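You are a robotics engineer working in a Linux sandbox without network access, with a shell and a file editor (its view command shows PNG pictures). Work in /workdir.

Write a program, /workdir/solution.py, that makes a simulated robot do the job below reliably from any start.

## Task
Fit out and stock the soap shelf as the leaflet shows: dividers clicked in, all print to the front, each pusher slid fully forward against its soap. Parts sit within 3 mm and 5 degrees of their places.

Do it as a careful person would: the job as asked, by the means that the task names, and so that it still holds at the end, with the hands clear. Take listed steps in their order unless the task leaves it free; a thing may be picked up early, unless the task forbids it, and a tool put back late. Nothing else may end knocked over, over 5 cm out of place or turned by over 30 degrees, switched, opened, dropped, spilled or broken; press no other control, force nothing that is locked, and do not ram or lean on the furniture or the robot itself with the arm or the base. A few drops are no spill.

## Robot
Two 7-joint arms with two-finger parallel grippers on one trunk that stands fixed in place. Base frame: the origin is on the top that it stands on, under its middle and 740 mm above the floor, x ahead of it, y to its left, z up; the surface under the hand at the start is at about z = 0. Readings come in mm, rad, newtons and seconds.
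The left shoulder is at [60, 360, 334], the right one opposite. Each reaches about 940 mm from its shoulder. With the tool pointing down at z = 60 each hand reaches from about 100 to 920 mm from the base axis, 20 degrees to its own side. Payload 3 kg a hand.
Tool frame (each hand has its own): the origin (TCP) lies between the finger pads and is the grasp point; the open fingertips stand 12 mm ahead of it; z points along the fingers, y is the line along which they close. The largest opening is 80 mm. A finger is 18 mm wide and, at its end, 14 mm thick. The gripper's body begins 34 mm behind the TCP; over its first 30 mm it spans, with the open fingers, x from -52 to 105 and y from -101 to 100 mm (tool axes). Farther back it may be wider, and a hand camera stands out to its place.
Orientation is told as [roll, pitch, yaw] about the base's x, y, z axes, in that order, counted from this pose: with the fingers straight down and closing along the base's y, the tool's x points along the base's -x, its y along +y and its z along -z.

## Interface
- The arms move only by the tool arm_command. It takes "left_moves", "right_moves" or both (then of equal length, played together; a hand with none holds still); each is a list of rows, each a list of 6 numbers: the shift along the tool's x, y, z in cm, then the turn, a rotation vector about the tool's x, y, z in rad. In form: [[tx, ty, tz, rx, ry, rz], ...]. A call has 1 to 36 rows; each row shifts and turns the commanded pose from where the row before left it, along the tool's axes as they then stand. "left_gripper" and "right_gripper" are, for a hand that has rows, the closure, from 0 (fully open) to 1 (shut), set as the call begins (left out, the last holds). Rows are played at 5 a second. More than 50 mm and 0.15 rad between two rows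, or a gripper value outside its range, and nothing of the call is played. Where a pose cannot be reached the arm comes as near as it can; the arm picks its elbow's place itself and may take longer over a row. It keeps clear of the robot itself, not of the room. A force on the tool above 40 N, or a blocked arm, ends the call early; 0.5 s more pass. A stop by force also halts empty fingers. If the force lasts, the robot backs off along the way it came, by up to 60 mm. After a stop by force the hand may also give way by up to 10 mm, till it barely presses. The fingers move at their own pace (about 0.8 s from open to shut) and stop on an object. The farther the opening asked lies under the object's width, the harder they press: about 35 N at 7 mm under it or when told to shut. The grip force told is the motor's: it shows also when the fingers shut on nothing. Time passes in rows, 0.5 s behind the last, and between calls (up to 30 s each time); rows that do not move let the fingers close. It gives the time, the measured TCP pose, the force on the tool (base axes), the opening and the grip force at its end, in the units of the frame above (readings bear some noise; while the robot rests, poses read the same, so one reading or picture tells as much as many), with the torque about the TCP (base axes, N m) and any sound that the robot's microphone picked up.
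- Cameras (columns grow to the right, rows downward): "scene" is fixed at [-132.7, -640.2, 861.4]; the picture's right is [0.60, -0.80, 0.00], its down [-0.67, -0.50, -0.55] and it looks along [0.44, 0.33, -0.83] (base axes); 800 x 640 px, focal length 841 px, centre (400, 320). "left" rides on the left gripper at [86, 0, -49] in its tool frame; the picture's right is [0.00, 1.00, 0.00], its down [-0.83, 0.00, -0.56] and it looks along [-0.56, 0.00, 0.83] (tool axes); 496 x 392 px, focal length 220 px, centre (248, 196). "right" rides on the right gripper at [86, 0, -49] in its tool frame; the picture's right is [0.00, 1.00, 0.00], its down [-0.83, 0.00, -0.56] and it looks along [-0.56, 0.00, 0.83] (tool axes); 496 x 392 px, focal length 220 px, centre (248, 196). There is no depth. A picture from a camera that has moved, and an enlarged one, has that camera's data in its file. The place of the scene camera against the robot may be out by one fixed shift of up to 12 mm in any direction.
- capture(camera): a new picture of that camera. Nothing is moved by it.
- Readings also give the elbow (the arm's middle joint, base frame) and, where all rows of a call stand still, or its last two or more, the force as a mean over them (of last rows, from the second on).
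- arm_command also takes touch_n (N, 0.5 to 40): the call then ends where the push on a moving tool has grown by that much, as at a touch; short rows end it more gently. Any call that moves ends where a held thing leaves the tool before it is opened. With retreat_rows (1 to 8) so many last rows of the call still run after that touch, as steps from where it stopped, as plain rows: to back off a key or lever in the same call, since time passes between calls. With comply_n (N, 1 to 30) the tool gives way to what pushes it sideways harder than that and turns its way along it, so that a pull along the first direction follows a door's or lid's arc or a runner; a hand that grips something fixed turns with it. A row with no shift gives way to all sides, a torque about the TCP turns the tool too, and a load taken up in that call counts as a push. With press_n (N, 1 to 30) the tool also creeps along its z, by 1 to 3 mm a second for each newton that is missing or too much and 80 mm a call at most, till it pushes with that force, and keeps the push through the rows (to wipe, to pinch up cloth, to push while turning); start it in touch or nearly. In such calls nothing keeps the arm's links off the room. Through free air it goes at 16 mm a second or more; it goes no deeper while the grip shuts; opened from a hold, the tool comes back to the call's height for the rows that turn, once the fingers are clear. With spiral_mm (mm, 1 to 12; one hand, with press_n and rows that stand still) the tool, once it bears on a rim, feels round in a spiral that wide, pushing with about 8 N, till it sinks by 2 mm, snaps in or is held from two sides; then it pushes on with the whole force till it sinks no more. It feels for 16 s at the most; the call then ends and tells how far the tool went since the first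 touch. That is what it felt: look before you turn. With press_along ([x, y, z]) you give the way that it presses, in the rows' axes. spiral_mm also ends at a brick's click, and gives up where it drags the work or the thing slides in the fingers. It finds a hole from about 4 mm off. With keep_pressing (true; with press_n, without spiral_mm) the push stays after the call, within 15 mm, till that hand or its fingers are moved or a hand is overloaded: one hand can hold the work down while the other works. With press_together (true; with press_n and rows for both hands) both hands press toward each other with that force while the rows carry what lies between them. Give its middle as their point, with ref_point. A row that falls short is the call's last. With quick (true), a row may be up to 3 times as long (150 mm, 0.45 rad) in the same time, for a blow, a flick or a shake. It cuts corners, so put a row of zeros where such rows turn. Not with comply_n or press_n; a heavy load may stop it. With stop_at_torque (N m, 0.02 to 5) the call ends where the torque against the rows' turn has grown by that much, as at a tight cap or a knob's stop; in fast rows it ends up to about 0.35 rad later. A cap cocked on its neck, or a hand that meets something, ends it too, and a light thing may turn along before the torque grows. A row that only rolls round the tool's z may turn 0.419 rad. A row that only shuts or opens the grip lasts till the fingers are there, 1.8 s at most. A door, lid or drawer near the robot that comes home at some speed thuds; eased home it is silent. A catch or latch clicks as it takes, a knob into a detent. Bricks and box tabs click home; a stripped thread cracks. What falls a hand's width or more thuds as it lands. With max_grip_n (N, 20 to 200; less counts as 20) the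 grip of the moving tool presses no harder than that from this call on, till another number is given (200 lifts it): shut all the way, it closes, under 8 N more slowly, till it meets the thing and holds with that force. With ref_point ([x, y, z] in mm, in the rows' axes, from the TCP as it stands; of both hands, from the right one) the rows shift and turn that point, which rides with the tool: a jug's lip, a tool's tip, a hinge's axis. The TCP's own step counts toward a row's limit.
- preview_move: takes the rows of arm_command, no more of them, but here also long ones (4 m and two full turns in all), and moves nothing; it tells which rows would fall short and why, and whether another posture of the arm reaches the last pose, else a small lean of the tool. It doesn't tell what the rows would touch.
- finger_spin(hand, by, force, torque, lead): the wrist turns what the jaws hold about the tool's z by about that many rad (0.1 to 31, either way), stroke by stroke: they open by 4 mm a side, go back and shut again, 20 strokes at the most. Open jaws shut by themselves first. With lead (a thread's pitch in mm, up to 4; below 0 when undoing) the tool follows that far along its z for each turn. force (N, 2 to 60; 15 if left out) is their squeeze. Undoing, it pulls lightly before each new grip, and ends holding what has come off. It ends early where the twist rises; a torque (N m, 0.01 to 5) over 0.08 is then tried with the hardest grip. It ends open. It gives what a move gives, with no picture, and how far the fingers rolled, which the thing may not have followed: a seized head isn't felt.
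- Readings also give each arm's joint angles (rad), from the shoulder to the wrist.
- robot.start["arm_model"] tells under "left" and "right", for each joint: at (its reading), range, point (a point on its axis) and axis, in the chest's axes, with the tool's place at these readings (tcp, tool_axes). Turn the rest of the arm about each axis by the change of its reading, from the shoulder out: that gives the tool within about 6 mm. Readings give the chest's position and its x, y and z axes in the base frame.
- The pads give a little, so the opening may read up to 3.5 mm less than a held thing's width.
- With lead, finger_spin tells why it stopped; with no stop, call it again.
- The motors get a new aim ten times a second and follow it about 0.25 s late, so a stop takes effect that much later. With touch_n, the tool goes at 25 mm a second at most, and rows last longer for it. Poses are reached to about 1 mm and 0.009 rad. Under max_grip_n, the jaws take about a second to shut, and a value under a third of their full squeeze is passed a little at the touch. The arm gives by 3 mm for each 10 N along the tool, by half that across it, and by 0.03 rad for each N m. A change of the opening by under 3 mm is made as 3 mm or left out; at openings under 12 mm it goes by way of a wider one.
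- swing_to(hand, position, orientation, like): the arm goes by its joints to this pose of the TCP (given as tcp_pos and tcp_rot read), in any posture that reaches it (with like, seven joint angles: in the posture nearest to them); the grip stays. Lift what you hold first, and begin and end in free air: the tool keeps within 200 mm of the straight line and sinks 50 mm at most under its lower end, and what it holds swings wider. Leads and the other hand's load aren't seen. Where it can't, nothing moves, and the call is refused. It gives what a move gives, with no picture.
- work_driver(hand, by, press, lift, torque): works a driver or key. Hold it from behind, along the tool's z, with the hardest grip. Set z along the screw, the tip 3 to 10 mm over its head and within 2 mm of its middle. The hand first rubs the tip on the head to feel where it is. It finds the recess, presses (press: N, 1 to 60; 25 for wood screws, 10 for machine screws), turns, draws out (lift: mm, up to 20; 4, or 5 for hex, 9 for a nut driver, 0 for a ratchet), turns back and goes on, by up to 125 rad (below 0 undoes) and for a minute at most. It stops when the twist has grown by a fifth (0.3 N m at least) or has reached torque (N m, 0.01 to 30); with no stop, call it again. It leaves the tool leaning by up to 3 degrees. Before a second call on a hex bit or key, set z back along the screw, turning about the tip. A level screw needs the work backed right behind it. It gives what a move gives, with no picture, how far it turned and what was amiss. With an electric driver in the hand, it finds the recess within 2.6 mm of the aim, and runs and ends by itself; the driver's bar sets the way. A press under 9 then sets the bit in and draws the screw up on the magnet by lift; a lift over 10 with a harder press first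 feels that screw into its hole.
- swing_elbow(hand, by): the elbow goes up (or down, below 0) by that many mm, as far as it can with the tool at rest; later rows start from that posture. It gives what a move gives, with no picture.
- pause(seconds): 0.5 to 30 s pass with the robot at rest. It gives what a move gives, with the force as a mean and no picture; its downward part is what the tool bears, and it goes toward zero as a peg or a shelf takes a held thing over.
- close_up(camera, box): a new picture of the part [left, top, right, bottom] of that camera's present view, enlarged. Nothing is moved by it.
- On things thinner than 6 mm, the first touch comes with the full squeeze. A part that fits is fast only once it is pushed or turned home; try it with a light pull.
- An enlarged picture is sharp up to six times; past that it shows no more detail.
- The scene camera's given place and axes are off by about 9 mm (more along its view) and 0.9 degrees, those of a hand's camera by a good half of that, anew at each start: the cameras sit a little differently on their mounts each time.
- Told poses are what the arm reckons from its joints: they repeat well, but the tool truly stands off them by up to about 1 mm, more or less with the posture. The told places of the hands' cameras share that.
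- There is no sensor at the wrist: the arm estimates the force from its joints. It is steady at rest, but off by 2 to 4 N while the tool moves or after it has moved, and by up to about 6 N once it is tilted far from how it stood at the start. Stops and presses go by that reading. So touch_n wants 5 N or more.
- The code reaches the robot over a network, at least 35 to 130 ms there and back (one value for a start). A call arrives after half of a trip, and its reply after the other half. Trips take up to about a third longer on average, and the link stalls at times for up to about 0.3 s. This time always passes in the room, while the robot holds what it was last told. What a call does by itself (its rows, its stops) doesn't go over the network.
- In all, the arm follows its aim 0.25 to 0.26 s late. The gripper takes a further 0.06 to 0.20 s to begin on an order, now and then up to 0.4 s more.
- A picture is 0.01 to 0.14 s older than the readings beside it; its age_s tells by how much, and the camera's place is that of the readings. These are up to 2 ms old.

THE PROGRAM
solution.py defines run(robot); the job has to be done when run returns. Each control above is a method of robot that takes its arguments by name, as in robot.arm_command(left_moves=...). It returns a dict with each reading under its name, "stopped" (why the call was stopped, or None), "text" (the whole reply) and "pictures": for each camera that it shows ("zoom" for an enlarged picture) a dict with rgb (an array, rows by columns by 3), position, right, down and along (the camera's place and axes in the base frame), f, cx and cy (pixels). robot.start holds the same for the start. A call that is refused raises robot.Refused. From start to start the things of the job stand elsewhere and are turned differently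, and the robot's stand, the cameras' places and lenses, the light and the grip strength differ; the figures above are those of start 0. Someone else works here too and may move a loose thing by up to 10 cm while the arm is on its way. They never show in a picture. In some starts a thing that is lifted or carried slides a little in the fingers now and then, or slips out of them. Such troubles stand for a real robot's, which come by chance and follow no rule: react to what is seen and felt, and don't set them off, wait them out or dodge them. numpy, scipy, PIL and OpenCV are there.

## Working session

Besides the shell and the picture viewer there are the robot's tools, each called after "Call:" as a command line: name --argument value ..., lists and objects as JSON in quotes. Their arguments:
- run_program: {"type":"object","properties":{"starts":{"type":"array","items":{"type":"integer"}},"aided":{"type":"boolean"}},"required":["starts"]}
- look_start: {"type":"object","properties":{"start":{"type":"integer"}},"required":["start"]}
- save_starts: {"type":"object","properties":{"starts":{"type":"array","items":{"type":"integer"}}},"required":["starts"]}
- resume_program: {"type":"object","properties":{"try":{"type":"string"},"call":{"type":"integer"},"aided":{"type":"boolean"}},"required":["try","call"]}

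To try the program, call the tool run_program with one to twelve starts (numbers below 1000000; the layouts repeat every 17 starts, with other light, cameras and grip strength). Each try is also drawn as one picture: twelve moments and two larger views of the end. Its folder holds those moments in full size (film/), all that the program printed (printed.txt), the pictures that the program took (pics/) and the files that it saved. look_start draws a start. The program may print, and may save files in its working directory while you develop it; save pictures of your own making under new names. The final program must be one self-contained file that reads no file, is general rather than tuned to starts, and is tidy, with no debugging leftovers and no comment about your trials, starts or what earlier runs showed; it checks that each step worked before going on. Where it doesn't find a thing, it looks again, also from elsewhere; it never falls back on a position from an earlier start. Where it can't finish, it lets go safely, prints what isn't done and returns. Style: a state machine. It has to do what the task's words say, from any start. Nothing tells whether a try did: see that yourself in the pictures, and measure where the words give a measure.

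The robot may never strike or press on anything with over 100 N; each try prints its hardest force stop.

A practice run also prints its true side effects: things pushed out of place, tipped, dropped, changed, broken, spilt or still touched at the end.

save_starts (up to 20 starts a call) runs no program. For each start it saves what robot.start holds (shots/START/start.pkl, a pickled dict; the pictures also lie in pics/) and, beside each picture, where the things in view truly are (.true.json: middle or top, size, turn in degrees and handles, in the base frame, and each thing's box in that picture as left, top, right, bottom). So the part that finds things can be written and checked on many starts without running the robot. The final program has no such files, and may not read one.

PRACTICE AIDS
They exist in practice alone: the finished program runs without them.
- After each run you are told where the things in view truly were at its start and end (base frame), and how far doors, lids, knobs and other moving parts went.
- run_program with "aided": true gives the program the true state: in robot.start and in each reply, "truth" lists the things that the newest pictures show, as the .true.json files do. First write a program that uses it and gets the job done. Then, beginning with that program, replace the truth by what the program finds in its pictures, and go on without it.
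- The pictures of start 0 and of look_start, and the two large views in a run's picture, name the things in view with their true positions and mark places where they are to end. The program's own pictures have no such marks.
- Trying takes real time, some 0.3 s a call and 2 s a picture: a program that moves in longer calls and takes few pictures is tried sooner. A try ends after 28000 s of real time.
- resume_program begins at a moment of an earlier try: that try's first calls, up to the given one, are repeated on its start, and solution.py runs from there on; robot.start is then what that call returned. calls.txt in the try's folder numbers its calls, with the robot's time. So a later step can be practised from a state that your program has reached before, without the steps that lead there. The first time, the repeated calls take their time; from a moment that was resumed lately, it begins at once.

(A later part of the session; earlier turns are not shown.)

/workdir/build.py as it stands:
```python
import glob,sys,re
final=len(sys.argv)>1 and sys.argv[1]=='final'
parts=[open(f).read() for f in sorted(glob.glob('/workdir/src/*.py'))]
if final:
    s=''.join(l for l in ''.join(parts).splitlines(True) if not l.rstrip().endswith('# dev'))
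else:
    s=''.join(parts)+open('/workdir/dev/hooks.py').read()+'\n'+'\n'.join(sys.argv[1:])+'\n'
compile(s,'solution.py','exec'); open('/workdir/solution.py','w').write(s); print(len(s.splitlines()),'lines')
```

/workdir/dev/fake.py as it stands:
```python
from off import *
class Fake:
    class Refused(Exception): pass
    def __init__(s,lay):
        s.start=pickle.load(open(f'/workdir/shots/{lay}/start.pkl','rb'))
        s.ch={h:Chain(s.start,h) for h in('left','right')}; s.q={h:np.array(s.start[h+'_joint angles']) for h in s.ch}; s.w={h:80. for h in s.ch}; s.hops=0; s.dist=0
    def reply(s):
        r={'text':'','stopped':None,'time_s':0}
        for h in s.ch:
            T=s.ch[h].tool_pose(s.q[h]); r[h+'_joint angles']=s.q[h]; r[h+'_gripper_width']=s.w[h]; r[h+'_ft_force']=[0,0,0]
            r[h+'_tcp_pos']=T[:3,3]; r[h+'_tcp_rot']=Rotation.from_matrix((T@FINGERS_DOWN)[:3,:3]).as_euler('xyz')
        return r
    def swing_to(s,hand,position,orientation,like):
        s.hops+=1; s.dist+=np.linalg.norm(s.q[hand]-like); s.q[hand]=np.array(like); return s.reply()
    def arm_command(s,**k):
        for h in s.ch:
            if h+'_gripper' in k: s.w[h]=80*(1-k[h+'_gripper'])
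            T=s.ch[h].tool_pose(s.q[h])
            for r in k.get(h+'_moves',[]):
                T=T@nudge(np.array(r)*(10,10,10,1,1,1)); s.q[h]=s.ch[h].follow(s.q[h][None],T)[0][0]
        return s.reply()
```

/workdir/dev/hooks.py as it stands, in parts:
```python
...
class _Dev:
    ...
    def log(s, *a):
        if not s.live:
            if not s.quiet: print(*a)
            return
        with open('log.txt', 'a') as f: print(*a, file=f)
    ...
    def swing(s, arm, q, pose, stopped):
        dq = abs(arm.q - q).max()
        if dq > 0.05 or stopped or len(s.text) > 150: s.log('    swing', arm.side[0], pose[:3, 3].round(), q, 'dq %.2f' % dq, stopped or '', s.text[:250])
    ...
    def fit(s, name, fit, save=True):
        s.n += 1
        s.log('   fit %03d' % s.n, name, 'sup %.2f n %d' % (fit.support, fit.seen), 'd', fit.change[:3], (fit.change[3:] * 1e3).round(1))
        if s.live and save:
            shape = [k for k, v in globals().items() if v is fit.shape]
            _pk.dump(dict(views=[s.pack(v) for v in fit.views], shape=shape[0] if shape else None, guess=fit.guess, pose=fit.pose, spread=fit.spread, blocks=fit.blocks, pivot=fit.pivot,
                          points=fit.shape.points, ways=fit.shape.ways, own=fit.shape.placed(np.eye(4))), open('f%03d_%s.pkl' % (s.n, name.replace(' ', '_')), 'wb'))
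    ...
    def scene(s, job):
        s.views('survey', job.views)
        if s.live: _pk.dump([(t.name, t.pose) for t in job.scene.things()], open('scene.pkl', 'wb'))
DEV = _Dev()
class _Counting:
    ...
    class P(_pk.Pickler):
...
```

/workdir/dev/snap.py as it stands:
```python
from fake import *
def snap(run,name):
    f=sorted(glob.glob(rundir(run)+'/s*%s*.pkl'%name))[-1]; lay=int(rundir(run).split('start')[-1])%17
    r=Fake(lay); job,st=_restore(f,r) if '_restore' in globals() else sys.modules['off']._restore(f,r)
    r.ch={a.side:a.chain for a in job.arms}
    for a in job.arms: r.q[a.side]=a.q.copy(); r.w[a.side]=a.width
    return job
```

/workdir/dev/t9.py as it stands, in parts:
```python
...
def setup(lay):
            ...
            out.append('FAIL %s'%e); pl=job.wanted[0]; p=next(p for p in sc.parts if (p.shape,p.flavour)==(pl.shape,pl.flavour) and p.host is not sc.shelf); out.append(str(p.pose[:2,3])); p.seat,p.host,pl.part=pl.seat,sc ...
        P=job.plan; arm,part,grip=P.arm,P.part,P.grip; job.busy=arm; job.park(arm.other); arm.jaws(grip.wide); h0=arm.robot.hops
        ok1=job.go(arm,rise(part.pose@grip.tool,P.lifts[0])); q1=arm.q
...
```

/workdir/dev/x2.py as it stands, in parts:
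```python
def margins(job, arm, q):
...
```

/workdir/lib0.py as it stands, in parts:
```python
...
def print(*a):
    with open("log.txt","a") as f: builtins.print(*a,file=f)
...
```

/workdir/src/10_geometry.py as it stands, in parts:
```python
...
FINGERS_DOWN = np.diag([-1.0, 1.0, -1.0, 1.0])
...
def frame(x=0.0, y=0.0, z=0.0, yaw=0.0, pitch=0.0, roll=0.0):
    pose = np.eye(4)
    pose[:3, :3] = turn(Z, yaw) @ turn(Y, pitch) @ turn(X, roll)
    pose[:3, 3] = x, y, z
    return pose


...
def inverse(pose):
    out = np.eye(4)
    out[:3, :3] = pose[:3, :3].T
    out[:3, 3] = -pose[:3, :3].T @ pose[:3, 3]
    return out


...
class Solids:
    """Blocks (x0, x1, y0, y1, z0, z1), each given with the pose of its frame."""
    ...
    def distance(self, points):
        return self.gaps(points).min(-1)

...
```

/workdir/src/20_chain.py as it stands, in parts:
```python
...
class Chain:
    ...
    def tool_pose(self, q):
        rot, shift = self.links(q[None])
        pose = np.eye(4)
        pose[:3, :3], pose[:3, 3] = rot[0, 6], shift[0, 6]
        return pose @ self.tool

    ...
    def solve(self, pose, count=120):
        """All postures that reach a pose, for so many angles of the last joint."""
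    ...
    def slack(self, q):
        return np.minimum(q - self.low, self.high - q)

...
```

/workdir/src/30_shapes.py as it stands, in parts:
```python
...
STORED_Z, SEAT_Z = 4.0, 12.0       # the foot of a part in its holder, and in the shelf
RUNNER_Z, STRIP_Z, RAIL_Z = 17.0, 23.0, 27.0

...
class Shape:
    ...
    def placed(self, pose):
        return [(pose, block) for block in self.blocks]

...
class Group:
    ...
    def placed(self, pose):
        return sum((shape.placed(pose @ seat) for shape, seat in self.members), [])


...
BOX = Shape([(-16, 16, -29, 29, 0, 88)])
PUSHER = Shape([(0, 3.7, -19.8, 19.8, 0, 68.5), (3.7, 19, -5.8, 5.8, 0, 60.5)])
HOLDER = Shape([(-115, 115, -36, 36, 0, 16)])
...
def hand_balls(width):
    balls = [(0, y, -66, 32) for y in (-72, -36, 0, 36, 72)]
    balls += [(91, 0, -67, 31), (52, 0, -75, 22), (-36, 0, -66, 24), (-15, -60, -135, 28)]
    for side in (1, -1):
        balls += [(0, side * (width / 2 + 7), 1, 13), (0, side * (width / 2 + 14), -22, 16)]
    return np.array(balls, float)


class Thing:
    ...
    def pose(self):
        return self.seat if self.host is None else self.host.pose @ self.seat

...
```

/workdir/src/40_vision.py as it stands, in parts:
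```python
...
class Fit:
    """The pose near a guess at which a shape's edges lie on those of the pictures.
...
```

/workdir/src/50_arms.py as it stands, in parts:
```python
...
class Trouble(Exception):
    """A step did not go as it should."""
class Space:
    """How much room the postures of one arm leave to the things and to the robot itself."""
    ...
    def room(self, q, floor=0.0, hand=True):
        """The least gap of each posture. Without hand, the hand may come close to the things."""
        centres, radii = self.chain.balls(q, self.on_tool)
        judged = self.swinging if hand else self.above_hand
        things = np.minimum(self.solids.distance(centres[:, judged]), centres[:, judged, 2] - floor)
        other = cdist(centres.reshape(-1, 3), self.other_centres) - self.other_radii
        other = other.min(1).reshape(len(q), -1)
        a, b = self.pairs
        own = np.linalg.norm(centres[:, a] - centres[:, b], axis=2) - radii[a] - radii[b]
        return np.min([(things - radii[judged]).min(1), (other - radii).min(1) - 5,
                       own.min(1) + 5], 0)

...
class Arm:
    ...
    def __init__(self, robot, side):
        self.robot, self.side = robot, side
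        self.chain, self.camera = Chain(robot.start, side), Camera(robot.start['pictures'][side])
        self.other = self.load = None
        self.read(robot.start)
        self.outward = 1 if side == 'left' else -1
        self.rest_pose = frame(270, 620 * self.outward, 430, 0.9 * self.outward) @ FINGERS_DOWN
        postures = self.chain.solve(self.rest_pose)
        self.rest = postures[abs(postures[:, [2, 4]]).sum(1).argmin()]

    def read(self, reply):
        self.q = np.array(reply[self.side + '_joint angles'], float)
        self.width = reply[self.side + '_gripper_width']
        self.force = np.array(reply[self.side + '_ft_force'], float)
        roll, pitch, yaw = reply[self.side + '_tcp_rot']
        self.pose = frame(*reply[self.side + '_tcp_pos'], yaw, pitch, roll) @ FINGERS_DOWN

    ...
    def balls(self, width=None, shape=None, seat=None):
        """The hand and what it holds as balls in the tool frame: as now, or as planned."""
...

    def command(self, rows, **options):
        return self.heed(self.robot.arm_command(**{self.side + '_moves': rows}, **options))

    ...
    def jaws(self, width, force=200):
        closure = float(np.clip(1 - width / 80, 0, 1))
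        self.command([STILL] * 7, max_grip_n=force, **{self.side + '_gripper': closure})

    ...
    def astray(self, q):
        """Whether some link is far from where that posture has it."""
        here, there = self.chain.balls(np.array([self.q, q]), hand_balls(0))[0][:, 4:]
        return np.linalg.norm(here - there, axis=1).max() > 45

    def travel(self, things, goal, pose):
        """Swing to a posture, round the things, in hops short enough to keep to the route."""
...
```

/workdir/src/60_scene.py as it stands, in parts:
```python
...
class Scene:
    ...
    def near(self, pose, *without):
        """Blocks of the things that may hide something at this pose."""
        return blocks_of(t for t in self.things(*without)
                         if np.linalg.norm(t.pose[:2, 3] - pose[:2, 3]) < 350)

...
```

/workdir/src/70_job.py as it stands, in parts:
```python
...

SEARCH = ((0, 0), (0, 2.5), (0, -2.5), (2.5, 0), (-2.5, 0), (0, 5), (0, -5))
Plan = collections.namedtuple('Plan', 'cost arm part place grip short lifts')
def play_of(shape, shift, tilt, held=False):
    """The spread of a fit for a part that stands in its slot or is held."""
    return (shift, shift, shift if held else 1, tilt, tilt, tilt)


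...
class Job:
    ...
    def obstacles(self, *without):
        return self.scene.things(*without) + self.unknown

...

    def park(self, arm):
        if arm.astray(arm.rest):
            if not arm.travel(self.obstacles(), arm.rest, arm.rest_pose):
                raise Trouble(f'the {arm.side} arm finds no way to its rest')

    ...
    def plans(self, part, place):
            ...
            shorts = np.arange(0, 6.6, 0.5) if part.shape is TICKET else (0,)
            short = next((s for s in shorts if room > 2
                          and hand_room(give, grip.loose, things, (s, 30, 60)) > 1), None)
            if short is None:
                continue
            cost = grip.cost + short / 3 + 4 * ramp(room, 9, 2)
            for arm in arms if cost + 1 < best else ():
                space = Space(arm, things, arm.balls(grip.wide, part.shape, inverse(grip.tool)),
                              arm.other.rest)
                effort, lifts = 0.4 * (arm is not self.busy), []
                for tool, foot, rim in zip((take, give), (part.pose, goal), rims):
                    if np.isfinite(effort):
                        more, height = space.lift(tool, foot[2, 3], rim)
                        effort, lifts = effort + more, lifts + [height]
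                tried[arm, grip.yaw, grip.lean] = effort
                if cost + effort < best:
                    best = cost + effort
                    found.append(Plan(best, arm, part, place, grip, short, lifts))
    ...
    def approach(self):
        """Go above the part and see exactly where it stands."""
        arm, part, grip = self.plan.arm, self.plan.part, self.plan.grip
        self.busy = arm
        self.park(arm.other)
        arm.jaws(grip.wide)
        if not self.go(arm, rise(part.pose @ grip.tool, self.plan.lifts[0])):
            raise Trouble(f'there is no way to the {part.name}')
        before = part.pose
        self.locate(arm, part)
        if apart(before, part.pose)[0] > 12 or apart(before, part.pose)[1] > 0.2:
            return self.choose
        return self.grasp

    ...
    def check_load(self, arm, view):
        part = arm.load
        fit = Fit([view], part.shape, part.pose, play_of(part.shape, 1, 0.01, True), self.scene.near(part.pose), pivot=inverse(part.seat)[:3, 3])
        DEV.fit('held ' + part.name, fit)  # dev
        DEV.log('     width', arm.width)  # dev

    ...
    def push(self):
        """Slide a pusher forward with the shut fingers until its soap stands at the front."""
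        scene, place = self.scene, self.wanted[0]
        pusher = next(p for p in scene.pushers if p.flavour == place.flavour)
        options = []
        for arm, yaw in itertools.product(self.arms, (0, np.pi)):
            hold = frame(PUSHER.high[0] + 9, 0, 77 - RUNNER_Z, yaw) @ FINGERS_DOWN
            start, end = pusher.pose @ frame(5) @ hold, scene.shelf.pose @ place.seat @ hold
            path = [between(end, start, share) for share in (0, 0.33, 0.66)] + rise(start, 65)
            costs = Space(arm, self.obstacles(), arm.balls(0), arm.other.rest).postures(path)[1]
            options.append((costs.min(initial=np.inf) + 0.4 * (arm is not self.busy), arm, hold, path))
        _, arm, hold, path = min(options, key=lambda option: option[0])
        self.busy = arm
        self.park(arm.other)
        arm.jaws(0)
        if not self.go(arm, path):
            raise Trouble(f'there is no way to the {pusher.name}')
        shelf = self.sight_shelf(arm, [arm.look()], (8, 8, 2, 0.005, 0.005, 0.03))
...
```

```bash
cd /workdir && python3 - <<'EOF'
p='/workdir/src/50_arms.py'; s=open(p).read()
s=s.replace("""        self.rest_pose = frame(270, 620 * self.outward, 430, 0.9 * self.outward) @ FINGERS_DOWN
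        postures = self.chain.solve(self.rest_pose)
        self.rest = postures[abs(postures[:, [2, 4]]).sum(1).argmin()]
""","""        rests = np.concatenate([
            self.chain.solve(frame(x, y * self.outward, z, 0.9 * self.outward) @ FINGERS_DOWN, 360)
            for x, y, z in ((270, 620, 430), (310, 670, 360))])
        self.rests = rests[(self.chain.slack(rests).min(1) > 0.3) & (abs(rests[:, 4]) < 0.5)
                           & (rests[:, 1] < -0.15)]
""")
s=s.replace("""    def command(self, rows""","""    def rest_for(self, *poses):
        \"\"\"The nearest resting posture that leaves the other hand room above these poses.\"\"\"
        above = [(*pose[:2, 3], z) for pose in poses for z in (150, 250, 350)] or [(0, 0, 5000)]
        centres, radii = self.chain.balls(self.rests, hand_balls(0))
        room = (np.linalg.norm(centres[:, :, None] - above, axis=3).min(2) - radii).min(1)
        worth = np.minimum(room, 190) - 10 * abs(self.rests - self.q).max(1)
        return self.rests[worth.argmax()]

    def command(self, rows""")
s=s.replace("""(other - radii).min(1) - 5,""","""(other - radii).min(1) - 28,""")
open(p,'w').write(s)
p='/workdir/src/70_job.py'; s=open(p).read()
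s=s.replace("""    def park(self, arm):
        if arm.astray(arm.rest):
            if not arm.travel(self.obstacles(), arm.rest, arm.rest_pose):
""","""    def park(self, arm, *busy_at):
        rest = arm.rest_for(*busy_at)
        if abs(arm.q - rest).max() > 0.2:
            if not arm.travel(self.obstacles(), rest, arm.chain.tool_pose(rest)):
""")
s=s.replace("""                              arm.other.rest)
""","""                              arm.other.rest_for(part.pose, goal))
""")
s=s.replace("arm.balls(0), arm.other.rest)","arm.balls(0), arm.other.rest_for(start, end))")
s=s.replace("""        self.park(arm.other)
        arm.jaws(grip.wide)""","""        self.park(arm.other, part.pose, self.scene.shelf.pose @ self.plan.place.seat)
        arm.jaws(grip.wide)""")
s=s.replace("""        self.park(arm.other)
        arm.jaws(0)""","""        self.park(arm.other, path[0], path[-1])
        arm.jaws(0)""")
s=s.replace("""play_of(part.shape, 1, 0.01, True)""","""play_of(part.shape, 1, 0.01, True)""")
s=s.replace("""        DEV.log('     width', arm.width)  # dev""","""        if fit.support < 0.75 or abs(fit.change[:3]).max() > 1.2: DEV.fit('wide ' + part.name, Fit([view], part.shape, part.pose, (10, 10, 10, .2, .2, .05), self.scene.near(part.pose), pivot=inverse(part.seat)[:3, 3]))  # dev
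        if abs(arm.width - self.plan.grip.width) > 2.5:
            raise Trouble(f'the {part.name} has left the fingers')""")
s=s.replace("SEARCH = ((0, 0), (0, 2.5), (0, -2.5), (2.5, 0), (-2.5, 0), (0, 5), (0, -5))","SEARCH = ((0, 0), (0, 1.6), (0, -1.6), (1.6, 0), (-1.6, 0), (0, 3.4), (0, -3.4), (3.4, 0), (-3.4, 0))")
open(p,'w').write(s)
p='/workdir/src/30_shapes.py'; s=open(p).read()
s=s.replace("RUNNER_Z, STRIP_Z, RAIL_Z = 17.0","RUNNER_Z, STRIP_Z, RAIL_Z = 16.0").replace("0, 68.5), (3.7, 19, -5.8, 5.8, 0, 60.5)","0, 69.5), (3.7, 19, -5.8, 5.8, 0, 61.5)")
open(p,'w').write(s)
p='/workdir/dev/t9.py'; s=open(p).read()
s=s.replace("job.park(arm.other);","job.park(arm.other,part.pose,sc.shelf.pose@P.place.seat);")
open(p,'w').write(s)
EOF
cd dev; cat > t13.py <<'EOF'
from t9 import *
job=setup(13)
for arm in job.arms:
    print(len(arm.rests),np.unique(arm.rests[:,0].round(1)))
    for p in ((164,219),(56,208),(213,384),(350,50)):
        print(p,arm.rest_for(frame(p[0],p[1]*arm.outward)))
EOF
python3 t13.py; export OMP_NUM_THREADS=1 OPENBLAS_NUM_THREADS=1; (python3 t9.py 0 1 2 3 4 5 6 7 8 > /tmp/a.txt & python3 t9.py 9 10 11 12 13 14 15 16 > /tmp/b.txt; wait); cat /tmp/a.txt /tmp/b.txt
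```

```text
120 [-1.8 -1.7 -1.6 -1.5 -1.4 -1.3 -1.2 -1.1 -1.  -0.9 -0.8 -0.7 -0.6 -0.5 -0.4 -0.3 -0.2 -0.1  0. ]
(164, 219) [-1.68 -0.64  0.69  2.46  0.41  1.22 -0.35]
(56, 208) [-1.26 -0.51  0.33  2.48  0.17  1.15 -0.14]
(213, 384) [-0.06 -0.66 -0.72  2.46 -0.44  1.24  0.39]
(350, 50) [-0.4  -0.53 -0.44  2.48 -0.24  1.17  0.21]
120 [-1.8 -1.7 -1.6 -1.5 -1.4 -1.3 -1.2 -1.1 -1.  -0.9 -0.8 -0.7 -0.6 -0.5 -0.4 -0.3 -0.2 -0.1  0. ]
(164, 219) [ 0.02 -0.7  -0.78  2.46 -0.5   1.27  0.43]
(56, 208) [-1.63 -0.61  0.64  2.47  0.38  1.21 -0.31]
(213, 384) [-0.27 -0.57 -0.55  2.47 -0.31  1.19  0.28]
(350, 50) [-0.14 -0.62 -0.65  2.47 -0.38  1.21  0.34]
0 17s hops 116 oceanti:r(180, 9, 10, 0) 7.4 s0.0 | lemonti:r(0, 4.5, 0, 0) 7.3 s6.0
1 12s hops 102 oceanti:r(180, 9, 10, 0) 12.1 s0.0 low[32, 113] | lemonti:r(0, 4.5, 0, 0) 7.2 s6.0
2 17s hops 123 oceanti:r(180, 9, 10, 0) 7.4 s0.0 low[62, 113] | lemonti:r(0, 4.5, 0, 0) 8.6 s6.0
3 17s hops 117 oceanti:r(0, 9, -10, 0) 7.6 s0.0 low[62, 113] | lemonti:r(0, 4.5, 0, 0) 7.4 s6.0
4 32s hops 139 frontst:r(90, 15, 36, 0) 7.2 s0.0 | rosetic:r(0, 9, -10, 0) 7.3 s0.0 low[62, 113] | FAIL no grip serves for the ocean ticket | [ 153. -560.] | lemonti:r(0, 4.5, -10, 0) 14.5 s6.0 low[121, 61]
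5 17s hops 87 
6 32s hops 113 frontst:r(90, 10, 24, 0) 7.6 s0.0 | frontst:r(90, 15, 36, 0) 7.6 s0.0 | FAIL no grip serves for the second ocean soap | [92. 29.] | rosetic:r(0, 9, -10, 0) 7.8 s0.0 low[62, 113] | FAIL no grip serves for the ocean ticket | [ 141. -613.] | lemonti:r(0, 4.5, -10, 0) 14.9 s6.0 low[121, 61]
7 18s hops 120 oceanti:r(0, 9, -10, 0) 10.4 s0.0 low[62, 113] | lemonti:r(0, 4.5, -10, 0) 9.5 s6.0
8 14s hops 101 oceanti:r(0, 9, -10, 0) 10.0 s0.0
9 24s hops 101 lemonso:r(-90, 17, -12, 0) 8.0 s0.0 low[50, 109] | rosetic:r(180, 4.5, 4, 0) 12.8 s2.5 low[32, 113] | FAIL no grip serves for the ocean ticket | [ 162. -260.] | lemonti:l(0, 4.5, 0, 0) 7.6 s6.0
10 9s hops 105 FAIL no grip serves for the second rose soap | [213. 384.]
11 17s hops 110 oceanso:r(90, 17, -24, -12) 7.1 s0.0 | oceanti:r(0, 9, -10, 0) 9.8 s0.0 | lemonti:r(180, 4.5, 10, 0) 7.0 s6.0
12 19s hops 117 oceanti:r(0, 9, -10, 0) 7.8 s0.0 | lemonti:r(0, 4.5, 0, 0) 8.8 s6.0
13 11s hops 111 
14 15s hops 94 FAIL no grip serves for the second lemon soap | [286. 299.]
15 9s hops 108 
16 15s hops 93 
```

```bash
cd /workdir && python3 build.py
```

```text
1669 lines
```

Call:
run_program --starts '[13,15]'

```text
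start 13: the program crashed; ended at 654 s after 446 calls; force stops 0; side effects: none; picture: runs/019_start13/film.png
truly, at the start (base frame, mm): front stop middle [364.0, -342.0, 27.0], turned -81.0 degrees; rose soap ticket middle [285.0, -355.0, 21.0], turned -81.0 degrees; rose soap box middle [56.0, 208.0, 44.0], turned -166.0 degrees; rose soap box middle [269.0, 407.0, 44.0], turned -32.0 degrees; front stop middle [404.0, -335.0, 27.0], turned -81.0 degrees; lemon soap ticket middle [325.0, -348.0, 21.0], turned -81.0 degrees; lemon soap box middle [388.0, 246.0, 44.0], turned -172.0 degrees; lemon soap box middle [241.0, 312.0, 44.0], turned 116.0 degrees; front stop middle [443.0, -328.0, 27.0], turned -81.0 degrees; ocean soap ticket middle [246.0, -361.0, 21.0], turned -81.0 degrees; ocean soap box middle [164.0, 219.0, 44.0], turned 73.0 degrees; ocean soap box middle [431.0, 468.0, 44.0], turned -39.0 degrees; offer sign middle [583.0, 295.0, 82.0], turned -74.0 degrees; divider middle [307.0, -119.0, 30.0], turned -75.0 degrees; divider middle [316.0, -154.0, 30.0], turned -75.0 degrees; divider middle [326.0, -189.0, 30.0], turned -75.0 degrees
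truly, at the end (base frame, mm): front stop middle [271.0, 116.0, 35.0], turned -90.0 degrees; rose soap ticket middle [285.0, -355.0, 21.0], turned -81.0 degrees; rose soap box middle [56.0, 208.0, 44.0], turned -166.0 degrees; rose soap box middle [297.0, 117.0, 60.0], turned -90.0 degrees; front stop middle [272.0, 50.0, 35.0], turned -90.0 degrees; lemon soap ticket middle [325.0, -348.0, 21.0], turned -81.0 degrees; lemon soap box middle [353.0, 49.0, 60.0], turned -90.0 degrees; lemon soap box middle [297.0, 52.0, 60.0], turned -90.0 degrees; front stop middle [272.0, -16.0, 35.0], turned -90.0 degrees; ocean soap ticket middle [246.0, -361.0, 21.0], turned -81.0 degrees; ocean soap box middle [355.0, -14.0, 60.0], turned -90.0 degrees; ocean soap box middle [297.0, -14.0, 60.0], turned -90.0 degrees; offer sign middle [583.0, 295.0, 82.0], turned -74.0 degrees; divider middle [350.0, -49.0, 38.0], turned -90.0 degrees; divider middle [350.0, 17.0, 38.0], turned -90.0 degrees; divider middle [350.0, 83.0, 38.0], turned -90.0 degrees
Traceback (most recent call last):
  File "solution.py", line 1667, in run
    Job(robot).run()
    ~~~~~~~~~~~~~~^^
  File "solution.py", line 1248, in run
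    state = state()
  File "solution.py", line 1355, in choose
    raise Trouble(f'no grip serves for the {self.wanted[0].name}')
<run_path>.Trouble: no grip serves for the second rose soap

start 15: the program crashed; ended at 752 s after 540 calls; force stops 0; side effects: none; picture: runs/019_start15/film.png
truly, at the start (base frame, mm): front stop middle [370.0, -336.0, 27.0], turned -91.0 degrees; rose soap ticket middle [290.0, -335.0, 21.0], turned -91.0 degrees; rose soap box middle [517.0, 379.0, 44.0], turned 168.0 degrees; rose soap box middle [253.0, 456.0, 44.0], turned 87.0 degrees; front stop middle [410.0, -337.0, 27.0], turned -91.0 degrees; lemon soap ticket middle [330.0, -335.0, 21.0], turned -91.0 degrees; lemon soap box middle [295.0, 267.0, 44.0], turned 107.0 degrees; lemon soap box middle [369.0, 454.0, 44.0], turned 124.0 degrees; front stop middle [450.0, -337.0, 27.0], turned -91.0 degrees; ocean soap ticket middle [250.0, -334.0, 21.0], turned -91.0 degrees; ocean soap box middle [399.0, 167.0, 44.0], turned 103.0 degrees; ocean soap box middle [171.0, 71.0, 44.0], turned 132.0 degrees; offer sign middle [451.0, 285.0, 82.0], turned -90.0 degrees; divider middle [318.0, -153.0, 30.0], turned -93.0 degrees; divider middle [316.0, -189.0, 30.0], turned -93.0 degrees; divider middle [314.0, -225.0, 30.0], turned -93.0 degrees
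truly, at the end (base frame, mm): front stop middle [273.0, 66.0, 35.0], turned -90.0 degrees; rose soap ticket middle [290.0, -334.0, 21.0], turned -92.0 degrees; rose soap box middle [294.0, 68.0, 60.0], turned -90.0 degrees; rose soap box middle [326.0, 67.0, 60.0], turned -90.0 degrees; front stop middle [272.0, 1.0, 35.0], turned -90.0 degrees; lemon soap ticket middle [330.0, -335.0, 21.0], turned -92.0 degrees; lemon soap box middle [294.0, 0.0, 60.0], turned -90.0 degrees; lemon soap box middle [326.0, 0.0, 60.0], turned -90.0 degrees; front stop middle [272.0, -66.0, 35.0], turned -90.0 degrees; ocean soap ticket middle [250.0, -333.0, 21.0], turned -92.0 degrees; ocean soap box middle [294.0, -65.0, 60.0], turned -90.0 degrees; ocean soap box middle [326.0, -65.0, 60.0], turned -90.0 degrees; offer sign middle [451.0, 285.0, 82.0], turned -90.0 degrees; divider middle [350.0, -99.0, 38.0], turned -90.0 degrees; divider middle [350.0, -33.0, 38.0], turned -90.0 degrees; divider middle [350.0, 33.0, 38.0], turned -90.0 degrees
Traceback (most recent call last):
  File "solution.py", line 1667, in run
    Job(robot).run()
    ~~~~~~~~~~~~~~^^
  File "solution.py", line 1248, in run
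    state = state()
  File "solution.py", line 1401, in approach
    raise Trouble(f'there is no way to the {part.name}')
<run_path>.Trouble: there is no way to the ocean ticket
```

```bash
cd /workdir; cat > dev/brief.sh <<'EOF'
#!/bin/bash
# brief.sh run pattern
for d in /workdir/runs/$1*; do echo "#### $d"; grep -E "${2:-plan|touched|complied|seated|wide|refused|pushed|pusher|reach}" $d/log.txt | sed -e 's/np.float64//g' -e 's/stopped in row.*//' -e 's/\([0-9]\)\.[0-9]\{6,\}/\1/g' | cut -c1-${3:-130}; done
EOF
chmod +x dev/brief.sh; ls runs | tail -3
```

```text
018_start13
019_start13
019_start15
```

```bash
cd /workdir && dev/brief.sh 019_start15 | tail -50; tail -22 runs/019_start15/log.txt | cut -c1-200; grep -E "found (rose|ocean|lemon)" runs/019_start13/log.txt
```

```text
  plan front stop [ 411. -337.] front stop left (90, 15, 0, 0) cost 1.7 0 [(121.0), (113.0)]
   touched front stop (0, 0) [-0.43  0.28 12.78] 15.0
   complied [-0.23  0.55 12.38]
   touched front stop (0, 1.6) [-0.32  1.41  0.68] 15.0
   seated [-0.32  1.41  0.68] 
  plan front stop [ 451. -337.] front stop left (-90, 21, 0, 0) cost 0.0 0 [(121.0), (113.0)]
   touched front stop (0, 0) [-0.27 -0.21  0.59] 15.0
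   seated [-0.27 -0.21  0.59] 
  plan ocean soap [399. 166.] first ocean soap left (90, 24, 24, 12) cost 2.9 0 [(124), (109.0)]
   touched ocean soap (0, 0) [ 0.09  0.77 -0.39] 48.0
   seated [ 0.09  0.77 -0.39] 
  plan lemon soap [295. 267.] first lemon soap right (90, 24, 0, 0) cost 1.6 0 [(124), (109.0)]
   touched lemon soap (0, 0) [0.55 0.68 0.24] 48.0
   seated [0.55 0.68 0.24] 
  plan rose soap [517. 379.] first rose soap left (-90, 24, 0, 0) cost 1.4 0 [(124), (109.0)]
   touched rose soap (0, 0) [ 0.2  -0.02 -0.43] 48.0
   seated [ 0.2  -0.02 -0.43] 
  plan ocean soap [171.  70.] second ocean soap right (-90, 17, 0, 0) cost 1.8 0 [(124), (109.0)]
   touched ocean soap (0, 0) [-0.24 -0.26 -0.34] 48.0
   seated [-0.24 -0.26 -0.34] 
  plan lemon soap [369. 454.] second lemon soap left (90, 17, 12, 0) cost 4.0 0 [(125), (109.0)]
   touched lemon soap (0, 0) [-0.02  0.13 -0.3 ] 48.0
   seated [-0.02  0.13 -0.3 ] 
  plan rose soap [253. 456.] second rose soap left (-90, 17, -12, 0) cost 6.6 0 [(50), (109.0)]
refused it found no way there; nothing moved [ 0.45 -0.35 -0.4   2.77  1.91 -0.42 -0.95] [ 0.59 -0.29 -0.18  2.75  1.12  0.05 -1.0
refused it found no way there; nothing moved [ 0.42 -0.47 -0.2   2.73  1.38 -0.3  -0.73] [ 0.58 -0.36 -0.09  2.73  0.84  0.1  -0.9
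   touched rose soap (0, 0) [ 0.49  0.31 48.67] 48.0
   touched rose soap (0, 1.6) [ 0.85  2.49 48.76] 48.0
   touched rose soap (0, -1.6) [ 0.28 -1.73  0.57] 48.0
   seated [ 0.28 -1.73  0.57] 
   pushed [-0.06  0.33 -0.21] [1.9 0.4 0.2]
   fit 119 pusher sup 0.63 n 13 d [-0.49  0.06  0.  ] [-0. -0.  0.]
   pushed [-0.14 -0.28 -0.71] [1.3 3.  0.5]
   fit 122 pusher sup 0.00 n 16 d [-1.07  0.04 -0.02] [-0. -0.  0.]
   pushed [-0.06  0.71 -0.08] [2.7 0.  0.5]
   fit 125 pusher sup 0.92 n 200 d [-3.05 -0.06  0.2 ] [ 0. -0. -0.]
  plan ocean ticket [ 251. -333.] ocean ticket left (180, 9, 10, 0) cost 2.4 0.0 [(121.0), (113.0)]
refused it found no way there; nothing moved [ 0.88  0.24  0.06  2.3  -0.02  0.6  -2.19] [ 1.28  0.69  0.07  1.52 -0.27  0.9  -1.6
refused it found no way there; nothing moved [ 1.08  0.37  0.13  1.91 -0.31  0.59 -2.01] [ 1.28  0.69  0.07  1.52 -0.27  0.9  -1.6
refused it found no way there; nothing moved [ 1.31  0.35 -0.11  1.5  -0.32  0.82 -1.93] [ 1.28  0.69  0.07  1.52 -0.27  0.9  -1.6
refused it found no way there; nothing moved [ 1.06  0.66 -0.09  1.43 -0.29  0.97 -1.85] [ 1.28  0.69  0.07  1.52 -0.27  0.9  -1.6
refused it found no way there; nothing moved [ 1.06  0.66 -0.09  1.43 -0.29  0.97 -1.85] [ 0.96  0.75  0.48  1.5  -0.6   0.99 -1.5
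refused it found no way there; nothing moved [ 0.91  0.52  0.15  1.43 -0.39  0.73 -1.45] [ 0.96  0.75  0.48  1.5  -0.6   0.99 -1.5
refused it found no way there; nothing moved [ 0.79  0.45  0.58  1.48 -0.4   0.99 -1.24] [ 0.96  0.75  0.48  1.5  -0.6   0.99 -1.5
refused it found no way there; nothing moved [ 0.89  0.81  0.52  1.37 -0.48  0.91 -1.43] [ 0.96  0.75  0.48  1.5  -0.6   0.99 -1.5
refused it found no way there; nothing moved [ 0.89  0.81  0.52  1.37 -0.48  0.91 -1.43] [ 1.43  0.69 -0.11  1.53 -0.12  0.89 -1.7
refused it found no way there; nothing moved [ 0.99  0.75  0.28  1.45 -0.36  0.93 -1.79] [ 1.43  0.69 -0.11  1.53 -0.12  0.89 -1.7
refused it found no way there; nothing moved [ 1.03  0.65 -0.08  1.24 -0.4   0.82 -1.81] [ 1.43  0.69 -0.11  1.53 -0.12  0.89 -1.7
refused it found no way there; nothing moved [ 1.33  0.66 -0.09  1.36 -0.25  0.56 -1.76] [ 1.43  0.69 -0.11  1.53 -0.12  0.89 -1.7
refused it found no way there; nothing moved [ 1.31  0.61 -0.19  1.34 -0.06  0.91 -1.66] [ 1.43  0.69 -0.11  1.53 -0.12  0.89 -1.7
   fit 124 shelf sup 0.95 n 239 d [ 0.41  0.27 -0.26] [ 0.1  0.1 -3.4]
   fit 125 pusher sup 0.92 n 200 d [-3.05 -0.06  0.2 ] [ 0. -0. -0.]
== next_step  call 508 t=722 real=279
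== choose  call 508 t=722 real=279
  plan ocean ticket [ 251. -333.] ocean ticket left (180, 9, 10, 0) cost 2.4 0.0 [np.float64(121.0), np.float64(113.0)]
== approach  call 508 t=722 real=280
refused it found no way there; nothing moved [ 0.88  0.24  0.06  2.3  -0.02  0.6  -2.19] [ 1.28  0.69  0.07  1.52 -0.27  0.9  -1.67]
refused it found no way there; nothing moved [ 1.08  0.37  0.13  1.91 -0.31  0.59 -2.01] [ 1.28  0.69  0.07  1.52 -0.27  0.9  -1.67]
refused it found no way there; nothing moved [ 1.31  0.35 -0.11  1.5  -0.32  0.82 -1.93] [ 1.28  0.69  0.07  1.52 -0.27  0.9  -1.67]
refused it found no way there; nothing moved [ 1.06  0.66 -0.09  1.43 -0.29  0.97 -1.85] [ 1.28  0.69  0.07  1.52 -0.27  0.9  -1.67]
refused it found no way there; nothing moved [ 1.06  0.66 -0.09  1.43 -0.29  0.97 -1.85] [ 0.96  0.75  0.48  1.5  -0.6   0.99 -1.5 ]
refused it found no way there; nothing moved [ 0.91  0.52  0.15  1.43 -0.39  0.73 -1.45] [ 0.96  0.75  0.48  1.5  -0.6   0.99 -1.5 ]
refused it found no way there; nothing moved [ 0.79  0.45  0.58  1.48 -0.4   0.99 -1.24] [ 0.96  0.75  0.48  1.5  -0.6   0.99 -1.5 ]
refused it found no way there; nothing moved [ 0.89  0.81  0.52  1.37 -0.48  0.91 -1.43] [ 0.96  0.75  0.48  1.5  -0.6   0.99 -1.5 ]
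refused it found no way there; nothing moved [ 0.89  0.81  0.52  1.37 -0.48  0.91 -1.43] [ 1.43  0.69 -0.11  1.53 -0.12  0.89 -1.75]
refused it found no way there; nothing moved [ 0.99  0.75  0.28  1.45 -0.36  0.93 -1.79] [ 1.43  0.69 -0.11  1.53 -0.12  0.89 -1.75]
refused it found no way there; nothing moved [ 1.03  0.65 -0.08  1.24 -0.4   0.82 -1.81] [ 1.43  0.69 -0.11  1.53 -0.12  0.89 -1.75]
    swing l [ 320. -425.  319.] [ 1.37  0.66 -0.14  1.36 -0.2   0.55 -1.79] dq 0.05  
refused it found no way there; nothing moved [ 1.33  0.66 -0.09  1.36 -0.25  0.56 -1.76] [ 1.43  0.69 -0.11  1.53 -0.12  0.89 -1.75]
    swing l [ 453. -339.  286.] [ 1.32  0.64 -0.3   1.49 -0.07  0.52 -1.74] dq 0.05  
    swing l [ 385. -347.  312.] [ 1.34  0.62 -0.24  1.34 -0.03  0.91 -1.68] dq 0.05  
refused it found no way there; nothing moved [ 1.31  0.61 -0.19  1.34 -0.06  0.91 -1.66] [ 1.43  0.69 -0.11  1.53 -0.12  0.89 -1.75]
  found rose soap (array([269.1, 407.1,   0. ]), 57.7)
  found lemon soap (array([240.9, 312.1,   0. ]), -151.9)
  found ocean soap (array([431.6, 466.9,  -0. ]), 50.9)
  found rose soap (array([ 56.9, 208.8,   0. ]), -75.9)
  found lemon soap (array([388.3, 245.3,  -0. ]), -82.1)
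  found ocean soap (array([164.3, 219.6,   0. ]), 161.6)
```

```bash
cd /workdir && grep -n -A42 "plan rose soap \[253" runs/019_start15/log.txt | cut -c1-170 | grep -v refused; cd dev; cat > t13.py <<'EOF'
from snap import *
exec(open('x2.py').read())
job=snap('019_start15','approach'); arm=job.plan.arm; P=job.plan
job.park(arm.other,P.part.pose,job.scene.shelf.pose@P.place.seat); print(arm.other.q); arm.jaws(P.grip.wide)
for q in ([1.28,0.69,0.07,1.52,-0.27,0.9,-1.67],[0.96,0.75,0.48,1.5,-0.6,0.99,-1.5],[1.43,0.69,-0.11,1.53,-0.12,0.89,-1.75],[ 1.37,0.66,-0.14,1.36,-0.2,0.55,-1.79]):
    print(arm.chain.tool_pose(np.array(q))[:3,3],margins(job,arm,np.array(q)))
EOF
python3 t13.py
```

```text
475:  plan rose soap [253. 456.] second rose soap left (-90, 17, -12, 0) cost 6.6 0 [np.float64(50.0000000000293), np.float64(109.0)]
476-== approach  call 435 t=618 real=242
477-   fit 109 rose soap sup 0.96 n 194 d [-0.93 -1.52 -0.71] [0.  0.  0.8]
478-   facing rose soap 0.48 0.21
479-== grasp  call 441 t=628 real=245
480-    glide l [253.7 454.6 113. ] err [-0.2  0.1  0.2] [-3.  0. -1.] F [-1.  1.  1.] w 47.7  
481-   fit 110 stored rose soap sup 0.90 n 194 d [-0.9  -0.92  0.32] [-10.1   3.4  -0.1]
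482-    glide l [254.6 455.5 104.3] err [ 0.2 -0.7 -0.2] [ 8.  4. -1.] F [-1.  0.  1.] w 47.7  
483-    glide l [254.6 455.5  82.3] err [ 0.2  0.2 -0.1] [-6. -2.  0.] F [-0.  1.  1.] w 47.7 {'touch_n': 7} 
484-   closed 31.7 [-0.6  0.9  1.2] [ 0.1  0.1 -0. ]
485-    glide l [254.7 455.6 112.3] err [ 0.3  0.1 -0.3] [0. 0. 0.] F [-1. -0. -1.] w 31.7  
486-    glide l [254.6 455.5 132.3] err [ 0.4 -0.1 -0. ] [ 3. -5. -0.] F [-1.  1. -1.] w 31.7  
487-   fit 111 held rose soap sup 0.85 n 184 d [-0.15  0.38  0.38] [ 3.5 -8.3 -3.3]
488-== carry  call 449 t=638 real=249
491-== insert  call 455 t=645 real=252
492-   fit 112 shelf sup 0.96 n 395 d [-0.77 -0.83 -0.14] [ 0.4 -0.9  0.3]
493-    glide l [354.3  67.3 156.6] err [ 0.3  0.5 -0.4] [ 1.  8. -1.] F [ 1.  0. -1.] w 31.7  
494-   fit 113 shelf sup 0.93 n 262 d [-0.07  0.35 -0.38] [ 0.2 -0.6 -0.9]
495-   fit 114 held rose soap sup 0.84 n 194 d [-0.02  1.14  0.41] [ 6.8 -4.8 -2.1]
496-    glide l [354.3  67.7 151.3] err [-0.  -0.3  0.6] [-2. -1.  2.] F [0. 1. 0.] w 31.7  
497-    glide l [354.3  67.7 149.3] err [-0.  -0.4 -0. ] [ 5. -4.  1.] F [ 1.  1. -2.] w 31.7  
498-    glide l [354.3  67.7 147.8] err [ 0.2  0.5 -0.6] [-2. -1.  2.] F [ 1.  2. -1.] w 31.7  
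499-    glide l [354.5  68.2  95.3] err [ 0.2  0.  51.7] [-0. -0. -1.] F [1. 1. 1.] w 31.7 {'touch_n': 7} stopped in row 2 (left hand): TOUCH
500-   touched rose soap (0, 0) [ 0.49  0.31 48.67] 48.0
501-    glide l [354.7  68.2 155. ] err [-0.1  0.3 -0.2] [0. 0. 1.] F [ 2.  1. -1.] w 31.7  
502-    glide l [354.3  69.3 151.3] err [-0.2 -0.5 -0. ] [-0.  4. -6.] F [ 1.  1. -1.] w 31.7  
503-    glide l [354.3  69.3 149.3] err [-0.  -0.3  0.3] [-0.  5.  3.] F [ 0.  2. -0.] w 31.7  
504-    glide l [354.3  69.3 147.8] err [-0.   0.7 -0. ] [ 5. -8.  2.] F [ 1.  1. -2.] w 31.7  
505-    glide l [354.3  70.   95.3] err [ 0.2 -0.2 51.8] [0. 0. 0.] F [ 2.  1. -1.] w 31.7 {'touch_n': 7} stopped in row 2 (left hand): TOUCH
506-   touched rose soap (0, 1.6) [ 0.85  2.49 48.76] 48.0
507-    glide l [354.5  69.8 155.1] err [-0.1 -0.2 -0.6] [0. 0. 0.] F [ 0.  1. -2.] w 31.7  
508-    glide l [354.3  66.1 151.3] err [-0.2 -0.1  0.7] [-0.  4. -8.] F [-0.  1. -1.] w 31.7  
509-    glide l [354.3  66.1 149.3] err [-0.4  0.2 -0. ] [-4. -2.  2.] F [ 1.  2. -1.] w 31.7  
510-    glide l [354.3  66.1 147.8] err [ 0.8 -0.4  0.3] [-0.  5.  3.] F [0. 1. 0.] w 31.7  
511-    glide l [355.1  65.7  95.3] err [-0.1  0.3  3.6] [0. 0. 0.] F [0. 2. 0.] w 31.7 {'touch_n': 7} stopped in row 15 (left hand): TOUCH
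512-   touched rose soap (0, -1.6) [ 0.28 -1.73  0.57] 48.0
513-   seated [ 0.28 -1.73  0.57] stopped in row 15 (left hand): the force
514-== release  call 473 t=666 real=261
515-    glide l [355.   66.  128.9] err [-0.2  0.  -0.7] [2. 0. 0.] F [ 1.  2. -0.] w 38.7  
516-    glide l [355.   66.  197.9] err [0.3 0.2 0.5] [2. 0. 0.] F [ 0.  2. -1.] w 38.7  
517-   fit 115 shelf sup 0.82 n 51 d [ 0.03 -0.09 -0.16] [ 0.2  0.2 -2.6]
[ 0.02 -0.7  -0.78  2.46 -0.5   1.27  0.43]
[ 249.18 -334.09  161.29] arm base:62(b24) other:48(13, 2)
[ 252.33 -331.79  162.64] arm base:65(b24) other:62(15, 2)
[ 244.65 -332.14  158.88] boom:85(b7) arm base:58(b24) other:37(13, 2)
[ 321.2  -424.58  319.48] other:84(21, 22)
```

```bash
cd /workdir && cat > dev/x3.py <<'EOF'
def gaps(job, arm, q):
    c, r = arm.chain.balls(q[None], arm.balls()); c = c[0]; out = {}
    for t in job.scene.fixtures:
        if t.name == 'wall': continue
        d = Solids(t.shape.placed(t.pose)).distance(c) - r; d[:4] = 999
        name = t.name if t.name != 'arm base' else ('ownbase' if t.pose[1, 3] * arm.outward > 0 else 'otherbase')
        out[name] = (round(float(d.min())), int(d.argmin()))
    oc, orad = arm.other.chain.balls(arm.other.q[None], arm.other.balls())
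    d = cdist(c, oc[0]) - r[:, None] - orad
    out['other'] = (round(float(d.min())), *map(int, np.unravel_index(d.argmin(), d.shape)))
    sp = Space(arm, job.scene.fixtures, arm.balls()); a, b = sp.pairs
    d = np.linalg.norm(c[a] - c[b], axis=1) - r[a] - r[b]
    out['own'] = (round(float(d.min())), int(a[d.argmin()]), int(b[d.argmin()]))
    return out
def swing_test(job):
    log = DEV.log; DEV.log = lambda *a: None
    for arm in job.arms: job.park(arm)
    rng = np.random.default_rng(1); data = []
    for arm in job.arms:
        home = frame(380, 60 * arm.outward, 300) @ FINGERS_DOWN
        for kind, centre in (('other', (60, -360 * arm.outward)), ('boom', (-20, 0)), ('own', (60, 360 * arm.outward))):
            n = 0
            for _ in range(4000):
                if n >= 28: break
                b = rng.uniform(-1.3, 1.3); r = rng.uniform(110, 300)
                pose = frame(centre[0] + r * np.cos(b), centre[1] + r * np.sin(b), rng.uniform(175, 230), rng.uniform(-3, 3), rng.choice([0, 0, .3, -.3])) @ FINGERS_DOWN
                qs = arm.chain.solve(pose); qs = qs[arm.chain.slack(qs).min(1) > 0.06] if len(qs) else qs
                if not len(qs): continue
                q = qs[(abs(qs[:, [2, 4]]).sum(1) + rng.uniform(0, .5, len(qs))).argmin()]; g = gaps(job, arm, q)
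                key = {'other': ('other', 'otherbase'), 'boom': ('boom', 'post'), 'own': ('own', 'ownbase')}[kind]
                mine = min(g[k][0] for k in key); rest = min(v[0] for k, v in g.items() if k not in key and k not in ('own', 'ownbase'))
                if not ((25 < mine < 100) if kind == 'other' else (0 < mine < 70)) or rest < 95: continue
                n += 1
                try:
                    arm.swing(q, pose); res = 'ok dq %.2f' % abs(arm.q - q).max()
                except arm.robot.Refused as why: res = 'NO ' + str(why)[:40]
                except Trouble: res = 'stopped'
                data.append((kind, mine, arm.side[0], {k: g[k] for k in key}, res))
        job.park(arm)
    for d in sorted(data, key=lambda d: d[:2]): log(*d)
EOF
python3 build.py "$(cat dev/x3.py)" "DEV.opts=dict(resume='/workdir/runs/019_start15/s0508_choose.pkl',script=swing_test)"
```

```text
1709 lines
```

Call:
resume_program --try "019_start15" --call 508

```text
start 15: the program ran to its end; ended at 1411 s after 177 calls; force stops 0; side effects: none; picture: runs/020_start15/film.png
truly, at the start (base frame, mm): front stop middle [370.0, -336.0, 27.0], turned -91.0 degrees; rose soap ticket middle [290.0, -335.0, 21.0], turned -91.0 degrees; rose soap box middle [517.0, 379.0, 44.0], turned 168.0 degrees; rose soap box middle [253.0, 456.0, 44.0], turned 87.0 degrees; front stop middle [410.0, -337.0, 27.0], turned -91.0 degrees; lemon soap ticket middle [330.0, -335.0, 21.0], turned -91.0 degrees; lemon soap box middle [295.0, 267.0, 44.0], turned 107.0 degrees; lemon soap box middle [369.0, 454.0, 44.0], turned 124.0 degrees; front stop middle [450.0, -337.0, 27.0], turned -91.0 degrees; ocean soap ticket middle [250.0, -334.0, 21.0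], turned -91.0 degrees; ocean soap box middle [399.0, 167.0, 44.0], turned 103.0 degrees; ocean soap box middle [171.0, 71.0, 44.0], turned 132.0 degrees; offer sign middle [451.0, 285.0, 82.0], turned -90.0 degrees; divider middle [318.0, -153.0, 30.0], turned -93.0 degrees; divider middle [316.0, -189.0, 30.0], turned -93.0 degrees; divider middle [314.0, -225.0, 30.0], turned -93.0 degrees
truly, at the end (base frame, mm): front stop middle [273.0, 66.0, 35.0], turned -90.0 degrees; rose soap ticket middle [290.0, -334.0, 21.0], turned -92.0 degrees; rose soap box middle [294.0, 68.0, 60.0], turned -90.0 degrees; rose soap box middle [326.0, 67.0, 60.0], turned -90.0 degrees; front stop middle [272.0, 1.0, 35.0], turned -90.0 degrees; lemon soap ticket middle [330.0, -335.0, 21.0], turned -92.0 degrees; lemon soap box middle [294.0, 0.0, 60.0], turned -90.0 degrees; lemon soap box middle [326.0, 1.0, 60.0], turned -90.0 degrees; front stop middle [272.0, -66.0, 35.0], turned -90.0 degrees; ocean soap ticket middle [250.0, -333.0, 21.0], turned -92.0 degrees; ocean soap box middle [294.0, -65.0, 60.0], turned -90.0 degrees; ocean soap box middle [326.0, -65.0, 60.0], turned -90.0 degrees; offer sign middle [451.0, 285.0, 82.0], turned -90.0 degrees; divider middle [350.0, -99.0, 38.0], turned -90.0 degrees; divider middle [350.0, -33.0, 38.0], turned -90.0 degrees; divider middle [350.0, 33.0, 38.0], turned -90.0 degrees
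```

```bash
cd /workdir && sed -e "s/[{}',]//g" -e 's/it found no way there; nothing moved/way/' runs/020_start15/log.txt | awk '{k=$1; r=($0 ~ /NO/)?"N":(($0 ~ /dq 0.[0-2]/)?"":"~"); printf "%s%s%s ", (k!=p?"\n" k ": ":""), $2, r; p=k}'; echo; grep -E "NO|dq (0.[3-9]|[1-9])" runs/020_start15/log.txt | sed -e "s/[{}',]//g" -e 's/it found no way there; nothing moved/way/' | awk '$2>25' | head -50
```

```text
boom: 2 2N 6 7 11 14 15 18 20 21 22 23 25 25 25 26 27 28 29 29 31 32 34 34 36 37 38 39 43 46 48 49 50 50 50 51 51 51 52 53 53 54 54 54 54 56 56 57 58 60 63 64 65 66 66 67 
other: 28 29N 30 35 35 35 36 37 37 38 38 38 40 41 42 42 43 44 48 50 52 52 53 53 54 57 58 59 60N 60 66 68 69 70 70 71 71 73 74 78 78 79 79 81 82 83 86 86~ 87 89 89 89 93 96 97 98 
own: 5 9N 10 11N 14N 15 15N 22 23 27 28 31 33 35 36 36 37 38 40 40 42 44 44 45N 45 46 48 50 52N 53 55 55 55 56 56N 57 58 59 60 61N 61 61 61 61 63 64 65 66 66 66 67 68 68N 68 69 69N 
other 29 l other: (29 25 2) otherbase: (38 24) NO way
other 60 l other: (60 25 2) otherbase: (80 24) NO way
other 86 r other: (86 12 5) otherbase: (135 22) ok dq 0.30
own 45 l own: (45 22 2) ownbase: (64 4) NO way
own 52 l own: (52 22 2) ownbase: (74 4) NO way
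own 56 r own: (94 25 0) ownbase: (56 4) NO way
own 61 l own: (99 17 2) ownbase: (61 4) NO way
own 68 r own: (68 21 0) ownbase: (93 21) NO way
own 69 r own: (73 25 0) ownbase: (69 4) NO way
```

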